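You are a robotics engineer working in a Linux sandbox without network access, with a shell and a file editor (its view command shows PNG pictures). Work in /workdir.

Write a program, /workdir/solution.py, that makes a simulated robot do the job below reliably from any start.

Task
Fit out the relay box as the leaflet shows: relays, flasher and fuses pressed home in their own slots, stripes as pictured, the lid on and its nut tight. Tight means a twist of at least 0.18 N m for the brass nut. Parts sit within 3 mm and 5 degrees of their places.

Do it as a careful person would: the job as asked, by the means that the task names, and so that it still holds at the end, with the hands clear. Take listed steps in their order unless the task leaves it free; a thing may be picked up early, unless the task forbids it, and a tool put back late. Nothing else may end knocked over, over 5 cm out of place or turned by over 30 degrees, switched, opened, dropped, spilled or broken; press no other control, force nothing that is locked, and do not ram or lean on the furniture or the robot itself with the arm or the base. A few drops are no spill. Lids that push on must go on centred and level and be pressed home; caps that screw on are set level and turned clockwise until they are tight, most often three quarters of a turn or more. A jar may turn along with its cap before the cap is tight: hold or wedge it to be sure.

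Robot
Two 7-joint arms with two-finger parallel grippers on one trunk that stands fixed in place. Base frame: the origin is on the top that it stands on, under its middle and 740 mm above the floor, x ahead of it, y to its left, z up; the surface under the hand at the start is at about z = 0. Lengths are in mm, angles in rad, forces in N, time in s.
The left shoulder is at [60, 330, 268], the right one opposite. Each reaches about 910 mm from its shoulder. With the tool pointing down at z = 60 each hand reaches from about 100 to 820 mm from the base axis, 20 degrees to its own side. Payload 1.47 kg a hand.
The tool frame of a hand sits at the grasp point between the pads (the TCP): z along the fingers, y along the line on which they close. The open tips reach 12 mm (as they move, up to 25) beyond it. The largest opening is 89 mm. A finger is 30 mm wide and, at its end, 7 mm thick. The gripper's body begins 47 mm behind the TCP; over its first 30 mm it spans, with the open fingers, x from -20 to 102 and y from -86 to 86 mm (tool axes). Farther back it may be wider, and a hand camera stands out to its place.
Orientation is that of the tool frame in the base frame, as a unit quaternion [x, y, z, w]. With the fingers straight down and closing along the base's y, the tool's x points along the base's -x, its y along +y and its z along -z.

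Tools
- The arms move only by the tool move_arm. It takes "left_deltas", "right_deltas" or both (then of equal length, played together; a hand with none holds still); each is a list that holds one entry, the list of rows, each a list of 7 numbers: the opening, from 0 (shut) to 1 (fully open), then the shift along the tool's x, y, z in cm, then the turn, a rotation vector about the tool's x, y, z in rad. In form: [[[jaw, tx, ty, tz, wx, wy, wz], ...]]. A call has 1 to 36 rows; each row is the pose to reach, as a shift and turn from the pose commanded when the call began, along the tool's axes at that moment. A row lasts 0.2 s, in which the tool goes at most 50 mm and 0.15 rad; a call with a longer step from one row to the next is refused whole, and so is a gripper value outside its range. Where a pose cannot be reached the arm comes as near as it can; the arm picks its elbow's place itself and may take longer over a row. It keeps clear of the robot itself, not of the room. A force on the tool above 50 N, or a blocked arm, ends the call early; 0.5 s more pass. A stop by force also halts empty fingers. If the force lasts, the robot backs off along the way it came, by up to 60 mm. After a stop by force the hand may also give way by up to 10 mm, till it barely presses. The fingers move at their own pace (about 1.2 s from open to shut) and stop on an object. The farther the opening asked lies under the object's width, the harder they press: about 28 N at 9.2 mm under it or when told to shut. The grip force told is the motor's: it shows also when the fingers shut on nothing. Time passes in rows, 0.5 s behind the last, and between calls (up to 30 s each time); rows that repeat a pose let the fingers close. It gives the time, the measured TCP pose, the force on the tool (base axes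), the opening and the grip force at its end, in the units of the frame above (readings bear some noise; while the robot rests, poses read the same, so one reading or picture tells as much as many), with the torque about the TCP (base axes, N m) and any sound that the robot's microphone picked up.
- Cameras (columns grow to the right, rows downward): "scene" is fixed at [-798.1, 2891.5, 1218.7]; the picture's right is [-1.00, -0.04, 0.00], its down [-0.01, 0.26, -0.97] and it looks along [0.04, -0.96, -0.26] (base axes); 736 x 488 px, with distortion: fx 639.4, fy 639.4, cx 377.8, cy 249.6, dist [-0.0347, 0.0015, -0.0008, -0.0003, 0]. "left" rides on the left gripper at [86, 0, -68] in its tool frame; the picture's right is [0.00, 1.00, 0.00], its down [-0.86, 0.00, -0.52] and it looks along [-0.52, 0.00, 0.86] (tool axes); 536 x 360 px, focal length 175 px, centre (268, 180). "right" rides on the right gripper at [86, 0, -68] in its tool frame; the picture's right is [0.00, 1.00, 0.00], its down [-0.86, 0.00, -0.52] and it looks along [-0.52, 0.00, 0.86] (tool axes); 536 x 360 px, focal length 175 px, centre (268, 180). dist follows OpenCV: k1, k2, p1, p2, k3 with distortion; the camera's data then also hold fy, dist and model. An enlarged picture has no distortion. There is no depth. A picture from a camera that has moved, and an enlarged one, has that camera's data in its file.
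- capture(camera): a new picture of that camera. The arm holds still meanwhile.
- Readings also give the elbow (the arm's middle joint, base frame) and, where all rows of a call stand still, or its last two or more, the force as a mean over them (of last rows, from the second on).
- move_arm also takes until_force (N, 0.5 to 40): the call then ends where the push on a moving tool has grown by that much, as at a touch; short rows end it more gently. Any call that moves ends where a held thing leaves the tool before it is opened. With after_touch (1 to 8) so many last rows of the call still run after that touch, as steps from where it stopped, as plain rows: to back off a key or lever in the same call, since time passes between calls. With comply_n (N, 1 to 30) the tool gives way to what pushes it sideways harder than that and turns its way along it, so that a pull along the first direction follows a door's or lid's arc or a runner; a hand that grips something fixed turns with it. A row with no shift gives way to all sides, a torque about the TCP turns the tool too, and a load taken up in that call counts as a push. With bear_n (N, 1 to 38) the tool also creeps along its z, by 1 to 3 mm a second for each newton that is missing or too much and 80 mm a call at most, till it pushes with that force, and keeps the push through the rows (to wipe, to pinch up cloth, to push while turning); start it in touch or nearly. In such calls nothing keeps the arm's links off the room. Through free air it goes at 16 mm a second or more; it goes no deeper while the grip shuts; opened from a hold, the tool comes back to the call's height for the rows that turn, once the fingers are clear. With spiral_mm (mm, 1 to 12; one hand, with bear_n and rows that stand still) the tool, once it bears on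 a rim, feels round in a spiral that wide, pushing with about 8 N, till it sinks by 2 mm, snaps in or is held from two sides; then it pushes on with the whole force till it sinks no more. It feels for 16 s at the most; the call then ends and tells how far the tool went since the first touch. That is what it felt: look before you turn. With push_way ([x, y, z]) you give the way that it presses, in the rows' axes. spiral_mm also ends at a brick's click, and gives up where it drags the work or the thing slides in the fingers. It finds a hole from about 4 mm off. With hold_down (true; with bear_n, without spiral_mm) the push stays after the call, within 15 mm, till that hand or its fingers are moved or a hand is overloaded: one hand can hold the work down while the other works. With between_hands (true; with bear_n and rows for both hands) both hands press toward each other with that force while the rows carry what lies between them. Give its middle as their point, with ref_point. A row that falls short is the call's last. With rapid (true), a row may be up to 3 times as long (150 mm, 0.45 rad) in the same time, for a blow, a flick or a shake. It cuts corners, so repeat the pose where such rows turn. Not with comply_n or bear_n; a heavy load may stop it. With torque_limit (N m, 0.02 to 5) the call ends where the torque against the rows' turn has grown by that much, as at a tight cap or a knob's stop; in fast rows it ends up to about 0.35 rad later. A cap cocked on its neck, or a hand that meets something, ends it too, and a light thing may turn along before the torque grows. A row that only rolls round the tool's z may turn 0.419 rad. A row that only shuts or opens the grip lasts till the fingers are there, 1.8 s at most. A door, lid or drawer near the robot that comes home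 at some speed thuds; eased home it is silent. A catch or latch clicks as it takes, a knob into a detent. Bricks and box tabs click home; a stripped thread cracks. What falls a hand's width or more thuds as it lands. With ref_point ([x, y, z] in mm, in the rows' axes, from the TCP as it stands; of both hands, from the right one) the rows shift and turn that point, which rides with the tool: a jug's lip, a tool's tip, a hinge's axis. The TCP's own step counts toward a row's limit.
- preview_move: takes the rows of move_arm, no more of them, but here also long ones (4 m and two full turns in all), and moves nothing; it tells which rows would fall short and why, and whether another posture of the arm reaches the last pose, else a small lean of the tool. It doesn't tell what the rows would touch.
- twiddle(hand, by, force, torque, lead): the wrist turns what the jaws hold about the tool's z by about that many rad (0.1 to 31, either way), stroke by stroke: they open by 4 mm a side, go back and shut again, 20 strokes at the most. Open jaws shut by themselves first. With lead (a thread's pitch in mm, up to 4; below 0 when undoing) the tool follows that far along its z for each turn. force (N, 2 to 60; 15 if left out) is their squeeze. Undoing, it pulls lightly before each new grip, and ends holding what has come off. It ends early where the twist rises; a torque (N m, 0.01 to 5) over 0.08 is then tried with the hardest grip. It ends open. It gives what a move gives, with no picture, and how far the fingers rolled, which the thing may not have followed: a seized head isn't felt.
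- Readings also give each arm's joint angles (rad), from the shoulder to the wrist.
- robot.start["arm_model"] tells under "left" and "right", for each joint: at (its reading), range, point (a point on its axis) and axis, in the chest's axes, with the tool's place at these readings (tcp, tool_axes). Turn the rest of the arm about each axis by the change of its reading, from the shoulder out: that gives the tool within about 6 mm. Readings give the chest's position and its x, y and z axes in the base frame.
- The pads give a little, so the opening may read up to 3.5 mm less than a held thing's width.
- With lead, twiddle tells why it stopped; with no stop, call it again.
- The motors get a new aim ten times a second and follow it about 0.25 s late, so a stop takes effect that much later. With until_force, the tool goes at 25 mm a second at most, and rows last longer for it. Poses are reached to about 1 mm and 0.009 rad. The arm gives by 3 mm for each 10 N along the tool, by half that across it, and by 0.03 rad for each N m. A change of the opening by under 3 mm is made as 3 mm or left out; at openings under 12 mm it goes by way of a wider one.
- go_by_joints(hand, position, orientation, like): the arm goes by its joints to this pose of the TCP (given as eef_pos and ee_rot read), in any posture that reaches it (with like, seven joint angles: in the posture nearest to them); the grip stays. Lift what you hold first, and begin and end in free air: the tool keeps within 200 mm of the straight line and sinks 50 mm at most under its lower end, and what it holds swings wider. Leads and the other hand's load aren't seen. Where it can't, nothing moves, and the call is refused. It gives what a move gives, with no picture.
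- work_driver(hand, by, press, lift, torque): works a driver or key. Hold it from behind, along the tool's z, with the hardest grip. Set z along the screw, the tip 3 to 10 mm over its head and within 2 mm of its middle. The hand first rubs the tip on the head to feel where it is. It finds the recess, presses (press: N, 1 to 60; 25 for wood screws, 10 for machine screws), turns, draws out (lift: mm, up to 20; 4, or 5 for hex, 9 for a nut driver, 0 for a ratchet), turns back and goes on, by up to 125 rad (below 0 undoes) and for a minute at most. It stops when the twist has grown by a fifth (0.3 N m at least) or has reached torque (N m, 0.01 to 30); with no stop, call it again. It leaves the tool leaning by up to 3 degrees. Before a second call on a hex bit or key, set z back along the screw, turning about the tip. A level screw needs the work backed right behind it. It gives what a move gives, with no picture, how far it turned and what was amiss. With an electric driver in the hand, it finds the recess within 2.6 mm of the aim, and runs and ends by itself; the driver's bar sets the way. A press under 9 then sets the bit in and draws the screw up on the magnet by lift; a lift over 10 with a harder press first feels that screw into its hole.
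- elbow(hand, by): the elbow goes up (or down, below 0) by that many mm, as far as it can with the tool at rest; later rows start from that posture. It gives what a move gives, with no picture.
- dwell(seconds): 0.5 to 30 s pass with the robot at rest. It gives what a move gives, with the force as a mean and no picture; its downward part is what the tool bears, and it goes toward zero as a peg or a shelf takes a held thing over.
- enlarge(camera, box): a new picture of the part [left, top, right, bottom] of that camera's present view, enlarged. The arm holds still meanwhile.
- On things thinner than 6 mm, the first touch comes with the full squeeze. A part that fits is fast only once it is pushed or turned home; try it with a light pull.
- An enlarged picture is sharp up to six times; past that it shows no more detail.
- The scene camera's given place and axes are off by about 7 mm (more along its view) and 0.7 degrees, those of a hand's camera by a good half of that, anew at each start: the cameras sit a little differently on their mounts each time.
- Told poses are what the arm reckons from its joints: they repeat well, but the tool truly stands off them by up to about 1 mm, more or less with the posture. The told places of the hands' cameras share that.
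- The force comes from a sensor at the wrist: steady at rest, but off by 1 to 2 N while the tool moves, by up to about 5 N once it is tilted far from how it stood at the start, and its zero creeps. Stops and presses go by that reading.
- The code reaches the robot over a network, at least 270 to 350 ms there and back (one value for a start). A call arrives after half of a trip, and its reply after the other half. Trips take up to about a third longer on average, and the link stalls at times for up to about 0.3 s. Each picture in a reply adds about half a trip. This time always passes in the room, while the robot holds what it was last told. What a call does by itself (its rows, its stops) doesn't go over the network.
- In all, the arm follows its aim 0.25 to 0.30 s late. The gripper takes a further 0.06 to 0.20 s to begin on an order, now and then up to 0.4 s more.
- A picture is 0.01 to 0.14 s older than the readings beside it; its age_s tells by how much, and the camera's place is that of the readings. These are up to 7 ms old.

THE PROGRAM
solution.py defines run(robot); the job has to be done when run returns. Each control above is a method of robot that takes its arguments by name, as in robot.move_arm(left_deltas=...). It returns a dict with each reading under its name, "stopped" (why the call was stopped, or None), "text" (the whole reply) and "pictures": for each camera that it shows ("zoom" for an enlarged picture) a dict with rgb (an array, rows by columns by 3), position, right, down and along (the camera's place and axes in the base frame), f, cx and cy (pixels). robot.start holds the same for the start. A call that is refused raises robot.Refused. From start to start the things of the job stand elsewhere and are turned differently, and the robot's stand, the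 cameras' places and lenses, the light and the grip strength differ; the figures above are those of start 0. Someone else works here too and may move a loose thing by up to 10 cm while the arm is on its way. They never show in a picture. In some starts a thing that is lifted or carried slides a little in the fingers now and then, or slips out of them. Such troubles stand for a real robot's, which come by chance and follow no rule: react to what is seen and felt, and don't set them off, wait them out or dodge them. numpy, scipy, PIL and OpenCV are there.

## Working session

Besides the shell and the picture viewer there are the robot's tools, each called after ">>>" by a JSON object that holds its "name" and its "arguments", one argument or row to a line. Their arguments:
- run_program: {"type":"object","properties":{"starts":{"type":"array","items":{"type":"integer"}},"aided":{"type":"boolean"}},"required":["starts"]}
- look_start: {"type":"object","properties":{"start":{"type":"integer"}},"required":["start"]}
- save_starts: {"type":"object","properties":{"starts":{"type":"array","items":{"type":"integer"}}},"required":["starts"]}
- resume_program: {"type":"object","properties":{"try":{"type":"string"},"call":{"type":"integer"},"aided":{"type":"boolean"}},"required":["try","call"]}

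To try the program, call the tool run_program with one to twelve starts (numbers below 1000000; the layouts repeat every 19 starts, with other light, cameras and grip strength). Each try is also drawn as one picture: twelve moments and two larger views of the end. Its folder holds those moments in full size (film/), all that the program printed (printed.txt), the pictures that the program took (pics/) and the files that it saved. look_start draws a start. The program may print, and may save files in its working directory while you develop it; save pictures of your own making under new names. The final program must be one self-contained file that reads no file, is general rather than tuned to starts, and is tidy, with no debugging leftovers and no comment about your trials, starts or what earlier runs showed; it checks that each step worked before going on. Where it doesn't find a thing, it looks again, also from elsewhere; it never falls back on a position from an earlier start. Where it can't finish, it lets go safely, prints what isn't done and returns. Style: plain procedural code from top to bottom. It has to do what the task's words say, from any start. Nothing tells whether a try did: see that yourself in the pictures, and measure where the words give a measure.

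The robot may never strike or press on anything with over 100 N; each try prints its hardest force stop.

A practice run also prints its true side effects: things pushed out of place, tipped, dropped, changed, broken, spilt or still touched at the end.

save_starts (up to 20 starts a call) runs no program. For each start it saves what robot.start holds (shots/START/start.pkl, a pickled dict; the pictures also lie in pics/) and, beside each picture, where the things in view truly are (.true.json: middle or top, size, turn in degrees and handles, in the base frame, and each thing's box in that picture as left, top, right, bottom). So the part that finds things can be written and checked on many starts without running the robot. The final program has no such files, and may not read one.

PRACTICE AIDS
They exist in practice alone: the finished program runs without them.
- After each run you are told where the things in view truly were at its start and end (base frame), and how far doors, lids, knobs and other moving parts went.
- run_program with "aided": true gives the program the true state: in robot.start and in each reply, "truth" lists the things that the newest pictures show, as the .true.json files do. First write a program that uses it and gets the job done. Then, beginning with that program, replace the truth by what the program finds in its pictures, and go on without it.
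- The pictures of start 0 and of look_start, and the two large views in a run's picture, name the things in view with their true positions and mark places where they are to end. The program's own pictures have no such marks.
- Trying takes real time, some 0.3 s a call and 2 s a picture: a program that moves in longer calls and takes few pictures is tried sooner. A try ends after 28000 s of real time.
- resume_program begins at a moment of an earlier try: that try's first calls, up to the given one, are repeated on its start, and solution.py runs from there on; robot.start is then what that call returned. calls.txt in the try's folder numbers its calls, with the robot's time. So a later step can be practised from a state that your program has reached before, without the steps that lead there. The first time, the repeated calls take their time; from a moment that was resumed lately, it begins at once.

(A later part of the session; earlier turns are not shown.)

```bash
cd /workdir && wc -l dev/p*.py && cat dev/build.sh
```

```text
   81 dev/p1_head.py
  251 dev/p2_models.py
  223 dev/p3_fit.py
  207 dev/p4_find.py
  253 dev/p5_move.py
  164 dev/p6_look.py
  145 dev/p7_plan.py
  346 dev/p8_work.py
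 1670 total
#!/bin/bash
cd /workdir/dev; if [ "$1" = final ]; then cat p[1-8]_*.py > ../solution.py; else cat p[1-8]_*.py debug.py $1 > ../solution.py; fi; python3 -c "import sys;sys.path.insert(0,'/workdir');import solution" && wc -l ../solution.py
```

```bash
cd /workdir && cat dev/p1_head.py dev/p2_models.py dev/p3_fit.py
```

```text
"""Fits out the relay box: relays, flasher, fuses, lid and nut, in the leaflet's order.

Lengths are in mm.  Poses are 4 x 4 matrices in the base frame.  Each hand camera is first
calibrated on the box's deck; parts are then measured by fitting their edges in the pictures.
"""
import cv2
import numpy as np
from numpy.linalg import inv, norm
from scipy.optimize import least_squares
from scipy.spatial.transform import Rotation

HANDS = ("left", "right")
S = {}


class Trouble(Exception):
    """A step did not work out."""


# ---------------------------------------------------------------- poses

def pose(R=np.eye(3), p=(0, 0, 0)):
    T = np.eye(4)
    T[:3, :3], T[:3, 3] = R, p
    return T


def shift(x=0.0, y=0.0, z=0.0):
    return pose(p=(x, y, z))


def spin(w):
    return cv2.Rodrigues(np.array(w, float))[0]


def turn(axis, degrees):
    return pose(spin(np.eye(3)["xyz".index(axis)] * np.radians(degrees)))


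def rotvec(T):
    return Rotation.from_matrix(T[:3, :3]).as_rotvec()


def small(v):
    """The pose of a shift and a rotation vector."""
    return pose(spin(v[3:6]), v[:3])


def apply(T, points):
    return np.asarray(points, float) @ T[:3, :3].T + T[:3, 3]


def unit(v):
    return v / np.maximum(norm(v, axis=-1, keepdims=True), 1e-9)


def wrapped(degrees):
    return (degrees + 180) % 360 - 180


def grid(*axes):
    return np.array(np.meshgrid(*axes, indexing="ij"), float).reshape(len(axes), -1).T


def span(reach, step):
    return np.arange(-(reach // step), reach // step + 1) * step


def heading(T):
    return np.degrees(np.arctan2(T[1, 0], T[0, 0]))


def lean(T):
    """How far a tool leans from pointing straight down (degrees)."""
    return np.degrees(np.arccos(np.clip(-T[2, 2], -1, 1)))


def down(p, yaw=0.0, pitch=0.0):
    """Tool pointing down at p; at yaw 0 its camera is on the robot's side."""
    return shift(*p) @ turn("z", yaw) @ turn("y", 180 + pitch)


# ---------------------------------------------------------------- shapes
# An edge sample is a row: point, direction, the normals of its two faces, the way to its
# brighter side (if known), its weight, whether it lies on a smoothly curved face, and the
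# radius to which it is rounded.  A block is a pair of a pose and half sizes.

def edge(a, b, n1, n2, brighter=(0, 0, 0), weight=1.0, smooth=0, radius=0.0):
    a, b = np.array(a, float), np.array(b, float)
    length = norm(b - a)
    count = int(np.clip(round(length / 2.5), 1, 16))
    used = max(0.3, 1 - (1.6 + radius) / length)
    centre = (a + b) / 2 - radius * np.add(n1, n2)
    return [[*(centre + (b - a) * used * ((k + 0.5) / count - 0.5)), *unit(b - a),
             *n1, *n2, *brighter, weight, smooth, radius] for k in range(count)]


def sides(outline):
    """Ends and outward normal of each side of an anticlockwise outline."""
    corners = np.c_[outline, np.zeros(len(outline))]
    return [(a, b, unit(np.cross(b - a, (0, 0, 1))))
            for a, b in zip(corners, np.roll(corners, -1, 0))]


def cuboid(length, width, height, radius):
    up, rows, walls = np.array([0.0, 0, 1]), [], sides(oblong(0, 0, length, width))
    for (a, b, n), (_, _, before) in zip(walls, walls[-1:] + walls):
        rows += edge(a, b, n, -up, radius=radius)
        rows += edge(a + height * up, b + height * up, n, up, radius=radius)
        rows += edge(a, a + height * up, n, before, radius=radius)
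    return rows


def lathe(profile, count=30):
    """A round body from its profile: radius and height, from the bottom outward and up."""
    corners = np.insert(np.array(profile, float), 1, 0, axis=1)
    normals = unit(np.cross((0, 1, 0), np.diff(corners, axis=0)))
    step, rows = turn("z", 360 / count), []
    for corner, below, above in zip(corners[1:], normals, normals[1:]):
        rows += edge(corner - (0, 0.5, 0), corner + (0, 0.5, 0), below, above,
                     weight=corner[0] / 13)
    for a, b, n in zip(corners, corners[1:], normals):
        if b[2] - a[2] > 2.5:
            beside = [apply(turn("z", side * 180 / count), n) for side in (-1, 1)]
            rows += edge(a, b, *beside, smooth=1)
    return [row for k in range(count) for row in moved(np.linalg.matrix_power(step, k), rows)]


def mark(outline, z, shade, weight=1.0, face=1):
    """A flat mark; shade is 1 if it is brighter than its ground, -1 if darker, 0 if either."""
    up = np.array([0.0, 0, 1])
    return [row for a, b, n in sides(outline)
            for row in edge(a + z * up, b + z * up, face * up, face * up, -shade * n, weight)]


def oblong(x, y, length, width):
    return np.array([(-1, -1), (1, -1), (1, 1), (-1, 1)]) * (length / 2, width / 2) + (x, y)


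def circle(radius, count=32):
    angles = np.arange(count) * 2 * np.pi / count
    return radius * np.c_[np.cos(angles), np.sin(angles)]


def moved(T, rows):
    rows = np.array(rows, float)
    rows[:, :15] = (rows[:, :15].reshape(-1, 3) @ T[:3, :3].T).reshape(-1, 15)
    rows[:, :3] += T[:3, 3]
    return list(rows)


def block(x, y, z):
    """A block from its ranges along the three axes."""
    ranges = np.sort(np.array([x, y, z], float), axis=1)
    return shift(*ranges.mean(1)), (ranges[:, 1] - ranges[:, 0]) / 2


def placed(T, blocks):
    return [(T @ B, half) for B, half in blocks]


# The box's frame: origin on the deck at the stud, x toward the relays.
DECK_HEIGHT, STUD_LENGTH, BOARD_HEIGHT = 58.0, 68.0, 12.0
RELAY_SEATS = [shift(29, 46 * (1.5 - k)) for k in range(4)]
FUSE_SEATS = [shift(-22, 29 * (2.5 - k)) for k in range(6)]
LID_SEAT, NUT_SEAT = shift(z=43), shift(z=53)
RELAY_PINS = [(8.5, 0, 1), (0, 8.5, 0), (0, -8.5, 0), (-8.5, 0, 0)]
FLASHER_PINS = [(8, 0, 1), (-3, 8, 0), (-3, -8, 0)]


def deck_shape():
    marks = []
    for seat in FUSE_SEATS:
        x, y = seat[:2, 3]
        marks += [(oblong(x, y, 27.1, 3.9), -1), (oblong(x - 25, y, 11.2, 24.2), 1)]
    for seat, pins in zip(RELAY_SEATS, [RELAY_PINS] * 3 + [FLASHER_PINS]):
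        x, y = seat[:2, 3]
        marks.append((oblong(x + 19, y, 4.2, 22.2), 1) if pins is RELAY_PINS
                     else (oblong(x + 19, y, 4.2, 12), -1))
        marks += [(oblong(x + dx, y + dy, *((3.9, 9.1) if across else (9.1, 3.9))), -1)
                  for dx, dy, across in pins]
    rows = mark(oblong(0, 0, 108, 188), 0, 1, 0.5)
    drawing = np.zeros((4 * 106, 4 * 182), "f4")
    for corners, shade in marks:
        rows += mark(corners, 0, shade, 1 if shade > 0 else 0.6)
        corners = (corners[:, ::-1] + (91, 53)) * 4
        cv2.fillConvexPoly(drawing, corners.round().astype(int), 0.4 if shade > 0 else -1)
    return {"edges": np.array(rows), "solid": [block((-3, 3), (-3, 3), (0, STUD_LENGTH))],
            "drawing": drawing}


def blade(width, length):
    """A flat blade that hangs from the origin, in the x-z plane."""
    w = width / 2
    outline = [(-w, 0), (-w, 1.8 - length), (1.5 - w, -length), (w - 1.5, -length),
               (w, 1.8 - length), (w, 0)]
    rows = [row for a, b, n in sides(outline)[:-1]
            for row in edge(a, b, (0, 0, 1), (0, 0, -1))]
    return moved(turn("x", 90), rows)


def round_solid(radius, low, high):
    B, half = block((-0.92 * radius, 0.92 * radius), (-0.38 * radius, 0.38 * radius), (low, high))
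    return [(turn("z", angle) @ B, half) for angle in (0, 45, 90, 135)]


def pinch(T, width, cover, along_x=0.0, along_z=0.0):
    """A way to grip: across the y of T, with the pads reaching cover mm all round a spot."""
    spots = grid(np.linspace(-along_x, along_x, 5), [0], np.linspace(-along_z, along_z, 9))
    return {"T": T, "width": width, "cover": cover, "spots": spots}


def round_pinches(z, width, cover, along_z):
    return [pinch(shift(z=z) @ turn("z", angle), width, cover, 0, along_z)
            for angle in range(0, 180, 30)]


# A part's frame has its origin in the middle of the face that it is seated on, and the box's
# axes once it is home.  Its rests are the ways in which it can lie, each with the turn about
# the vertical after which it looks the same; its twins are the turns that leave it unchanged.
# To be fitted it is held from above, "bite" mm deep, with the tool at one of its "holds".
# Where it has to be set down for a better grip, it is left in one of its "layings".
UPRIGHT, INVERTED, LYING = np.eye(4), turn("x", 180), turn("x", 90)


def fuse_shape():
    rows = cuboid(29.2, 8.7, 21.6, 0.8)
    for x in (-8.1, 8.1):
        rows += moved(shift(x), blade(8.2, 12.7))
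    body = block((-14.6, 14.6), (-4.45, 4.45), (0, 21.6))
    return {"edges": np.array(rows), "half": (14.6, 4.45), "height": 21.6, "pins": 12.7,
            "solid": [body], "blocks": [body, block((-12.2, 12.2), (-0.5, 0.5), (-12.7, 0))],
            "rests": [(UPRIGHT, 180), (INVERTED, 180), (turn("y", 90), 360)]
            + [(turn("x", tilt), 360) for tilt in (55, 90, 125)]
            + [(turn("y", roll) @ LYING, 360) for roll in (-30, 30)],
            "twins": (0, 180), "holds": (0, 180), "bite": 11, "round": False,
            "pinches": [pinch(shift(z=10.8), 8.7, 4, 10, 6.5),
                        pinch(shift(z=10.8) @ turn("z", 90), 29.2, 3.3, 0.8, 7.3),
                        pinch(shift(z=4.45) @ LYING, 34.3, 2.8)],
            "layings": [LYING, turn("x", -90)]}


def plug_shape(rows, half, height, pins, solid, step):
    for x, y, across in pins:
        rows += moved(shift(x, y) @ turn("z", 90 * across), blade(6.3, 11.3))
    centre = shift(z=height / 2)
    pinches = (round_pinches(height / 2, 2 * half, 5, 11) if step < 90 else
               [pinch(centre @ turn("z", angle), 2 * half, 5, 8, 8) for angle in (0, 90)])
    lying = [LYING @ turn("z", roll) for roll in range(0, 360, step)]
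    return {"edges": np.array(rows), "half": (half, half), "height": height, "pins": 11.0,
            "solid": solid, "blocks": solid + [block((-11.7, 9), (-9, 9), (-11, 0))],
            "rests": [(rest, 360) for rest in (UPRIGHT, INVERTED, *lying)],
            "twins": (0,), "holds": range(0, 360, step), "bite": 12, "round": step < 90,
            "pinches": pinches, "layings": lying}


def relay_shape():
    rows = cuboid(27.8, 27.8, 26.1, 1.3) + mark(oblong(10, 0, 4.3, 22.2), 26.1, 1, 2)
    return plug_shape(rows, 14, 26, RELAY_PINS, [block((-14, 14), (-14, 14), (0, 26))], 90)


def flasher_shape():
    rows = lathe([(0, 0), (14.85, 0), (14.7, 29.8), (13, 32), (0, 32)])
    rows += mark(oblong(8, 0, 4, 12), 32, -1, 3)
    return plug_shape(rows, 14.8, 32, FLASHER_PINS, round_solid(14.8, 0, 32), 45)


def nut_shape():
    rows = lathe([(0, 0), (7.2, 0), (7.2, 5), (13.3, 5), (13.3, 14.2), (12.9, 15), (0, 15)])
    rows += mark(circle(3.9, 16), 15, 0) + mark(circle(3.9, 16), 0, 0, face=-1)
    solid = round_solid(13.3, 5, 15) + round_solid(7.2, 0, 5)
    return {"edges": np.array(rows), "half": (13.3, 13.3), "height": 15.0, "pins": 0.0,
            "solid": solid, "blocks": solid,
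            "rests": [(UPRIGHT, 1), (INVERTED, 1)]
            + [(turn("x", tilt), 360) for tilt in (30, 60, 90, 120, 150)],
            "twins": range(0, 360, 30), "holds": range(0, 360, 30), "bite": 9, "round": True,
            "pinches": round_pinches(10, 26.6, 3, 2) + round_pinches(2.5, 14.4, 2, 0.5)
            + [pinch(shift(z=7.5) @ LYING, 15, 4, 3, 3)],
            "layings": [UPRIGHT]}


def lid_shape():
    """The lid is told by its handle; the clear cover hangs 52 mm below that."""
    rows = cuboid(39.8, 79.4, 10, 1.5) + mark(circle(3.9, 16), 10, 0, 2)
    handle = block((-20, 20), (-40, 40), (0, 10))
    return {"edges": np.array(rows), "half": (20, 40), "height": 10.0, "pins": 52.0,
            "solid": [handle], "blocks": [handle, block((-59, 59), (-99, 99), (-52, 0))],
            "rests": [(UPRIGHT, 180)],
            "twins": (0, 180), "holds": (90, 270), "bite": 8.5, "round": False,
            "pinches": [], "layings": [UPRIGHT]}


def leaflet_shape():
    """The leaflet's leaning face, from the middle of its foot."""
    face = turn("y", -70)
    return {"edges": np.array(moved(face, mark(oblong(141, 0, 282, 420), 0, 0))), "solid": [],
            "blocks": placed(face, [block((0, 282), (-210, 210), (-60, 0))])}


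DECK, FUSE, RELAY, FLASHER = deck_shape(), fuse_shape(), relay_shape(), flasher_shape()
NUT, LID, LEAFLET = nut_shape(), lid_shape(), leaflet_shape()

# What the box stands on and is made of, in its own frame.
BOARD = block((-170, 100), (-370, 370), (-58, -46))
RACKS = [block((-135, -85), (130, 350), (-46, -28)), block((-10, 40), (132, 350), (-46, -28))]
HOUSING = [block((-68, 68), (-115, 115), (-46, -36)), block((-59, 59), (-99, 99), (-36, -6)),
           block((-8, 8), (-115, 115), (-36, -14)), block((-54, 54), (-94, 94), (-6, 0))]
CLUTTER = [block((-250, 250), (side * 412, side * 900), (-58, 2)) for side in (-1, 1)]
TABLE = block((-2000, 2000), (-2000, 2000), (-100, 0))
PEDESTALS = [*placed(shift(60, 330), round_solid(65, 0, 270)),
             *placed(shift(60, -330), round_solid(65, 0, 270)),
             block((-40, 40), (-40, 40), (0, 900))]

# Each kind of part: its shape and its paint, as hue, hue tolerance, least and most
# saturation, and least and most brightness (the deck's is 1).
KINDS = {"black relay": (RELAY, (0, 999, -1, 0.6, -1, 0.42)),
         "purple relay": (RELAY, (321, 20, 0.2, 2, 0.3, 2)),
         "flasher": (FLASHER, (0, 999, -1, 0.13, 0.9, 2)),
         "green fuse": (FUSE, (130, 12, 0.33, 2, 0.45, 2)),
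         "orange fuse": (FUSE, (21, 8, 0.3, 2, 0.6, 2)),
         "yellow fuse": (FUSE, (54, 9, 0.25, 2, 0.6, 2)),
         "blue fuse": (FUSE, (222, 14, 0.42, 2, 0.62, 2)),
         "red fuse": (FUSE, (-2, 11, 0.3, 2, 0.55, 2)),
         "lid": (LID, (0, 999, -1, 0.1, 0.25, 0.62)),
         "nut": (NUT, (41, 6.5, 0.55, 2, 0.25, 2))}

# The leaflet's steps, with the seats counted from its left.
PLUGS = [*zip(["black relay", "black relay", "purple relay", "flasher"], RELAY_SEATS),
         *zip(["green fuse", "orange fuse", "yellow fuse", "blue fuse", "yellow fuse", "red fuse"],
              FUSE_SEATS)]

NUT_TORQUE = 0.27

# ---------------------------------------------------------------- fitting shapes to pictures

def make_view(picture, hand):
    axes = np.array([picture["right"], picture["down"], picture["along"]]).T
    rgb = np.ascontiguousarray(picture["rgb"])
    tone = cv2.GaussianBlur(255 * (rgb.astype("f4") / 255) ** 0.7, (0, 0), 0.8)
    return {"hand": hand, "rgb": rgb, "tone": tone, "f": picture["f"], "hide": [],
            "centre": np.array([picture["cx"], picture["cy"]]) - 0.5,
            "told": pose(Rotation.from_matrix(axes).as_matrix(), picture["position"])}


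def camera(view):
    return view["told"] @ S["mount_error"][view["hand"]]


def project(view, M, points):
    """Pixels of points whose frame has the pose M in the camera's."""
    c = apply(M, points)
    return c[..., :2] / np.maximum(c[..., 2:], 1) * view["f"] + view["centre"]


def sample(image, pixels):
    flat = pixels.astype("f4").reshape(len(pixels), -1, 2)
    values = cv2.remap(image, flat, None, cv2.INTER_LINEAR, borderMode=cv2.BORDER_REPLICATE)
    return values.reshape(pixels.shape[:-1] + image.shape[2:])


def in_picture(view, pixels, border=3):
    return ((pixels > border) & (pixels < np.array(view["rgb"].shape[1::-1]) - border)).all(-1)


def stacked(blocks):
    return np.array([B for B, _ in blocks]), np.array([half for _, half in blocks])


def hidden(points, eye, blocks, grow=0.0):
    """Which points have one of the blocks between them and the eye."""
    if not blocks:
        return np.zeros(len(points), bool)
    B, half = stacked(blocks)
    start, half = (points - B[:, None, :3, 3]) @ B[:, :3, :3], half[:, None] + grow
    way = (eye - points) @ B[:, :3, :3] + 1e-9
    a, b = (-half - start) / way, (half - start) / way
    return (np.minimum(a, b).max(2).clip(0) < np.maximum(a, b).min(2).clip(max=1)).any(0)


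def outline(view, shape, T):
    """The shape's edge samples that the view shows: points, pixels, normals, signs, weights."""
    M = inv(camera(view)) @ T
    eye, rows = inv(M)[:3, 3], shape["edges"]
    ray = unit(eye - rows[:, :3])
    first, second = (rows[:, 6:9] * ray).sum(1), (rows[:, 9:12] * ray).sum(1)
    crease = (first > 0) & (second > 0) & (np.abs(first - second) > 1e-6)
    keep = (np.maximum(first, second) > 0) & ~(crease & (rows[:, 16] > 0))
    keep &= np.abs((rows[:, 3:6] * ray).sum(1)) < 0.93
    rows, crease, ray = rows[keep], crease[keep], ray[keep]
    outward, grazed = unit(rows[:, 6:9] + rows[:, 9:12]), unit(np.cross(rows[:, 3:6], ray))
    grazed *= np.sign((grazed * outward).sum(1, keepdims=True))
    points = rows[:, :3] + rows[:, 17:] * np.where(crease[:, None], outward, grazed)
    pixels = project(view, M, points)
    keep = in_picture(view, pixels) & ~hidden(points, eye, shape["solid"], -0.8)
    keep &= ~hidden(apply(T, points), apply(T, eye), view["hide"], -0.8)
    rows, crease, points, pixels = rows[keep], crease[keep], points[keep], pixels[keep]
    normals = unit(project(view, M, points + 0.1 * rows[:, 3:6]) - pixels)[:, ::-1] * (1, -1)
    bright = project(view, M, points + 0.1 * rows[:, 12:15]) - pixels
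    signs = np.sign((bright * normals).sum(1).round(9))
    return points, pixels, normals, signs, rows[:, 15] * np.where(crease, 0.4, 1)


def edge_offsets(view, pixels, normals, signs, reach):
    """How far along each normal the picture's edge lies (pixels), and how clear it is (0..1)."""
    steps = np.arange(-np.ceil(reach) - 1, np.ceil(reach) + 1.1, 0.5)
    line = pixels[:, None] + steps[:, None] * normals[:, None]
    along = (normals[:, ::-1] * (1, -1))[:, None]
    profile = sum(sample(view["tone"], line + k * along) for k in (-3, -1.5, 0, 1.5, 3)) / 5
    slope, steps = profile[:, 3:] - profile[:, :-3], steps[1:-2] + 0.25
    strength = norm(slope, axis=2) * (signs[:, None] * slope.sum(2) >= 0)
    left, mid, right = strength[:, :-2], strength[:, 1:-1], strength[:, 2:]
    peak = (mid >= left) & (mid > right)
    merit = peak * np.sqrt(mid) * np.exp(-0.7 * (steps[1:-1] / reach) ** 2)
    at = np.arange(len(pixels)), merit.argmax(1)
    bend = np.minimum(left[at] - 2 * mid[at] + right[at], -1e-6)
    offsets = steps[1:-1][at[1]] + 0.25 * np.clip((left[at] - right[at]) / bend, -1, 1)
    return offsets, peak[at] * np.clip((mid[at] - 3) / 9, 0, 1)


def matches(view, shape, T, reach):
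    """Edge samples, with the pixels where the picture has them; reach is in mm."""
    points, pixels, normals, signs, weight = outline(view, shape, T)
    scale = view["f"] / max(20, (inv(camera(view)) @ T)[2, 3])
    if not len(points):
        return points, pixels, normals, weight, weight, scale
    offsets, clear = edge_offsets(view, pixels, normals, signs, max(1.5, reach * scale))
    return points, pixels + offsets[:, None] * normals, normals, weight, clear, scale


def refine(views, shape, T, spread, axes=np.eye(4), least=15,
           reaches=(2.5, 2, 1.5, 1, 0.7, 0.5, 0.5)):
    """Fits the pose; spread tells how far it may be off (mm and degrees, in the given axes).

    Gives the pose and the share of its edges that the pictures bear out, counting at least
    so many edge samples.
    """
    prior, Q = T, np.kron(np.eye(2), axes[:3, :3].T @ T[:3, :3])
    stiffness = Q.T / (np.array(spread) * np.r_[1, 1, 1, np.radians([1, 1, 1])]) ** 2 @ Q
    for reach in reaches:
        found = [(view, matches(view, shape, T, reach)) for view in views]
        for _ in range(2):
            off = inv(prior) @ T
            H, g = stiffness, -stiffness @ np.r_[off[:3, 3], rotvec(off)]
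            borne = total = 1e-9
            for view, (points, pixels, normals, weight, clear, scale) in found:
                M = inv(camera(view)) @ T
                c = apply(M, points)
                miss = ((pixels - project(view, M, points)) * normals).sum(1) / scale
                pull = np.c_[normals, -(normals * c[:, :2]).sum(1) / c[:, 2]]
                pull = (pull * (view["f"] / scale / c[:, 2:])) @ M[:3, :3]
                J = np.c_[pull, np.cross(points, pull)]
                w = weight * clear / (1 + (miss / max(0.4 * reach, 0.5 / scale)) ** 2) / 0.3
                H, g = H + (J.T * w) @ J, g + (J.T * w) @ miss
                borne += (weight * clear * np.exp(-(miss / max(0.5, 1.2 / scale)) ** 2)).sum()
                total += weight.sum()
            T = T @ small(np.linalg.solve(H, g))
    return T, borne / max(total, least)


def edge_maps(view, slack):
    """For eight directions, how clear an edge there is within slack pixels of each pixel."""
    slack = int(np.clip(round(slack), 1, 12))
    cache = view.setdefault("maps", {})
    if slack not in cache:
        tone = cv2.GaussianBlur(view["tone"], (0, 0), 0.5 + 0.15 * slack)
        gx, gy = (cv2.Sobel(tone, cv2.CV_32F, 1 - k, k) / 8 for k in (0, 1))
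        xx, xy, yy = (gx * gx).sum(2), (gx * gy).sum(2), (gy * gy).sum(2)
        angle, size = 0.5 * np.arctan2(2 * xy, xx - yy), np.sqrt(xx + yy)
        size = np.clip((size - 1.5) / 4, 0, 1) * (size > 0.8 * cv2.dilate(size, np.ones((5, 5))))
        disc = cv2.getStructuringElement(cv2.MORPH_ELLIPSE, (2 * slack + 1,) * 2)
        maps = [cv2.dilate((size * np.cos(angle - k * np.pi / 8) ** 16).astype("f4"), disc)
                for k in range(8)]
        cache[slack] = np.array([cv2.GaussianBlur(m, (0, 0), 0.6 * slack) for m in maps])
    return cache[slack]


def sweep(views, shape, T, offsets, slack):
    """How well the shape's edges are borne out when it is shifted by each of the offsets."""
    borne, total = np.zeros(len(offsets)), 0
    for view in views:
        points, _, normals, _, weight = outline(view, shape, T)
        M = inv(camera(view))
        maps = edge_maps(view, slack * view["f"] / max(20, (M @ T)[2, 3]))
        pixels = project(view, M, apply(T, points) + offsets[:, None])
        u, v = np.rint(pixels).astype(int).transpose(2, 0, 1)
        way = np.rint(np.arctan2(normals[:, 1], normals[:, 0]) * 8 / np.pi).astype(int) % 8
        found = maps[way, v.clip(0, maps.shape[1] - 1), u.clip(0, maps.shape[2] - 1)]
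        borne += (found * in_picture(view, pixels, 0)) @ weight
        total += weight.sum()
    return borne / max(total, 15)


def slid(views, shape, T, offsets, slack=1.2):
    """The best of the shifted poses, after its score."""
    scores = sweep(views, shape, T, offsets, slack)
    return scores.max(), shift(*offsets[scores.argmax()]) @ T


def best(guesses, count):
    return [T for _, T in sorted(guesses, key=lambda guess: -guess[0])[:count]]


def plan_view(view, T, xs, ys):
    """The picture laid onto the x-y plane of T (rows along x), and where it has pixels."""
    points = np.c_[grid(xs, ys), np.zeros(len(xs) * len(ys))].reshape(len(xs), len(ys), 3)
    pixels = project(view, inv(camera(view)) @ T, points)
    return sample(view["rgb"], pixels), in_picture(view, pixels, 1)


def match_deck(view, T, reach, step):
    """The deck's best match within reach of T, at T's heading and height."""
    rows, columns = 2 * int(53 / step) + 1, 2 * int(91 / step) + 1
    drawing = cv2.resize(DECK["drawing"], (columns, rows), interpolation=cv2.INTER_AREA)
    n = int(reach / step)
    xs, ys = ((np.arange(size + 2 * n) - size // 2 - n) * step for size in (rows, columns))
    rgb, valid = plan_view(view, T, xs, ys)
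    grey = rgb.astype("f4").mean(2)
    detail = (grey - cv2.GaussianBlur(grey, (0, 0), 6 / step)) * valid + 1e-3 * grey
    drawing = cv2.GaussianBlur(drawing - cv2.GaussianBlur(drawing, (0, 0), 6 / step), (0, 0), 0.7)
    _, score, _, (j, i) = cv2.minMaxLoc(cv2.matchTemplate(detail, drawing, cv2.TM_CCOEFF_NORMED))
    return T @ shift((i - n) * step, (j - n) * step), score


def calibrate(hand, views, box):
    """Finds how the hand's camera sits on its mount, and the box, from views of the deck."""
    sigma = np.r_[5, 5, 5, [0.01] * 3, 20, 20, 0.2, 0.1,
                  np.tile([0.4, 0.4, 0.4, 0.001, 0.001, 0.001], len(views))]
    found, whites = [], []
    for view in views:
        T = max((match_deck(view, shift(z=z) @ box, 20, 1.0) for z in span(12, 2)),
                key=lambda match: match[1])[0]
        T, score = refine([view], DECK, T, (9, 9, 9, 1, 1, 1),
                          reaches=(1.5, 1.2, 1, 0.8, 0.5, 0.5))
        if score < 0.5:
            raise Trouble("the box's deck is not plain in the %s camera" % hand)
        found.append(matches(view, DECK, T, 0.5))
        rgb, valid = plan_view(view, T, span(50, 2), span(90, 2))
        whites.append(np.median(rgb[valid], axis=0))
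    S["white"][hand] = np.median(whites, axis=0)

    def residuals(x):
        T = box @ small([*x[6:9], 0, 0, x[9]])
        out = [x / sigma]
        for k, (view, (points, pixels, normals, weight, clear, _)) in enumerate(zip(views, found)):
            M = inv(view["told"] @ small(x[10 + 6 * k:16 + 6 * k]) @ small(x[:6])) @ T
            miss = ((project(view, M, points) - pixels) * normals).sum(1)
            out.append(weight * clear * miss)
        return np.concatenate(out)

    x = np.zeros(len(sigma))
    S["mount_error"][hand] = np.eye(4)
    x = least_squares(residuals, x, x_scale=sigma).x
    S["mount_error"][hand] = small(x[:6])
    return box @ small([*x[6:9], 0, 0, x[9]])
```

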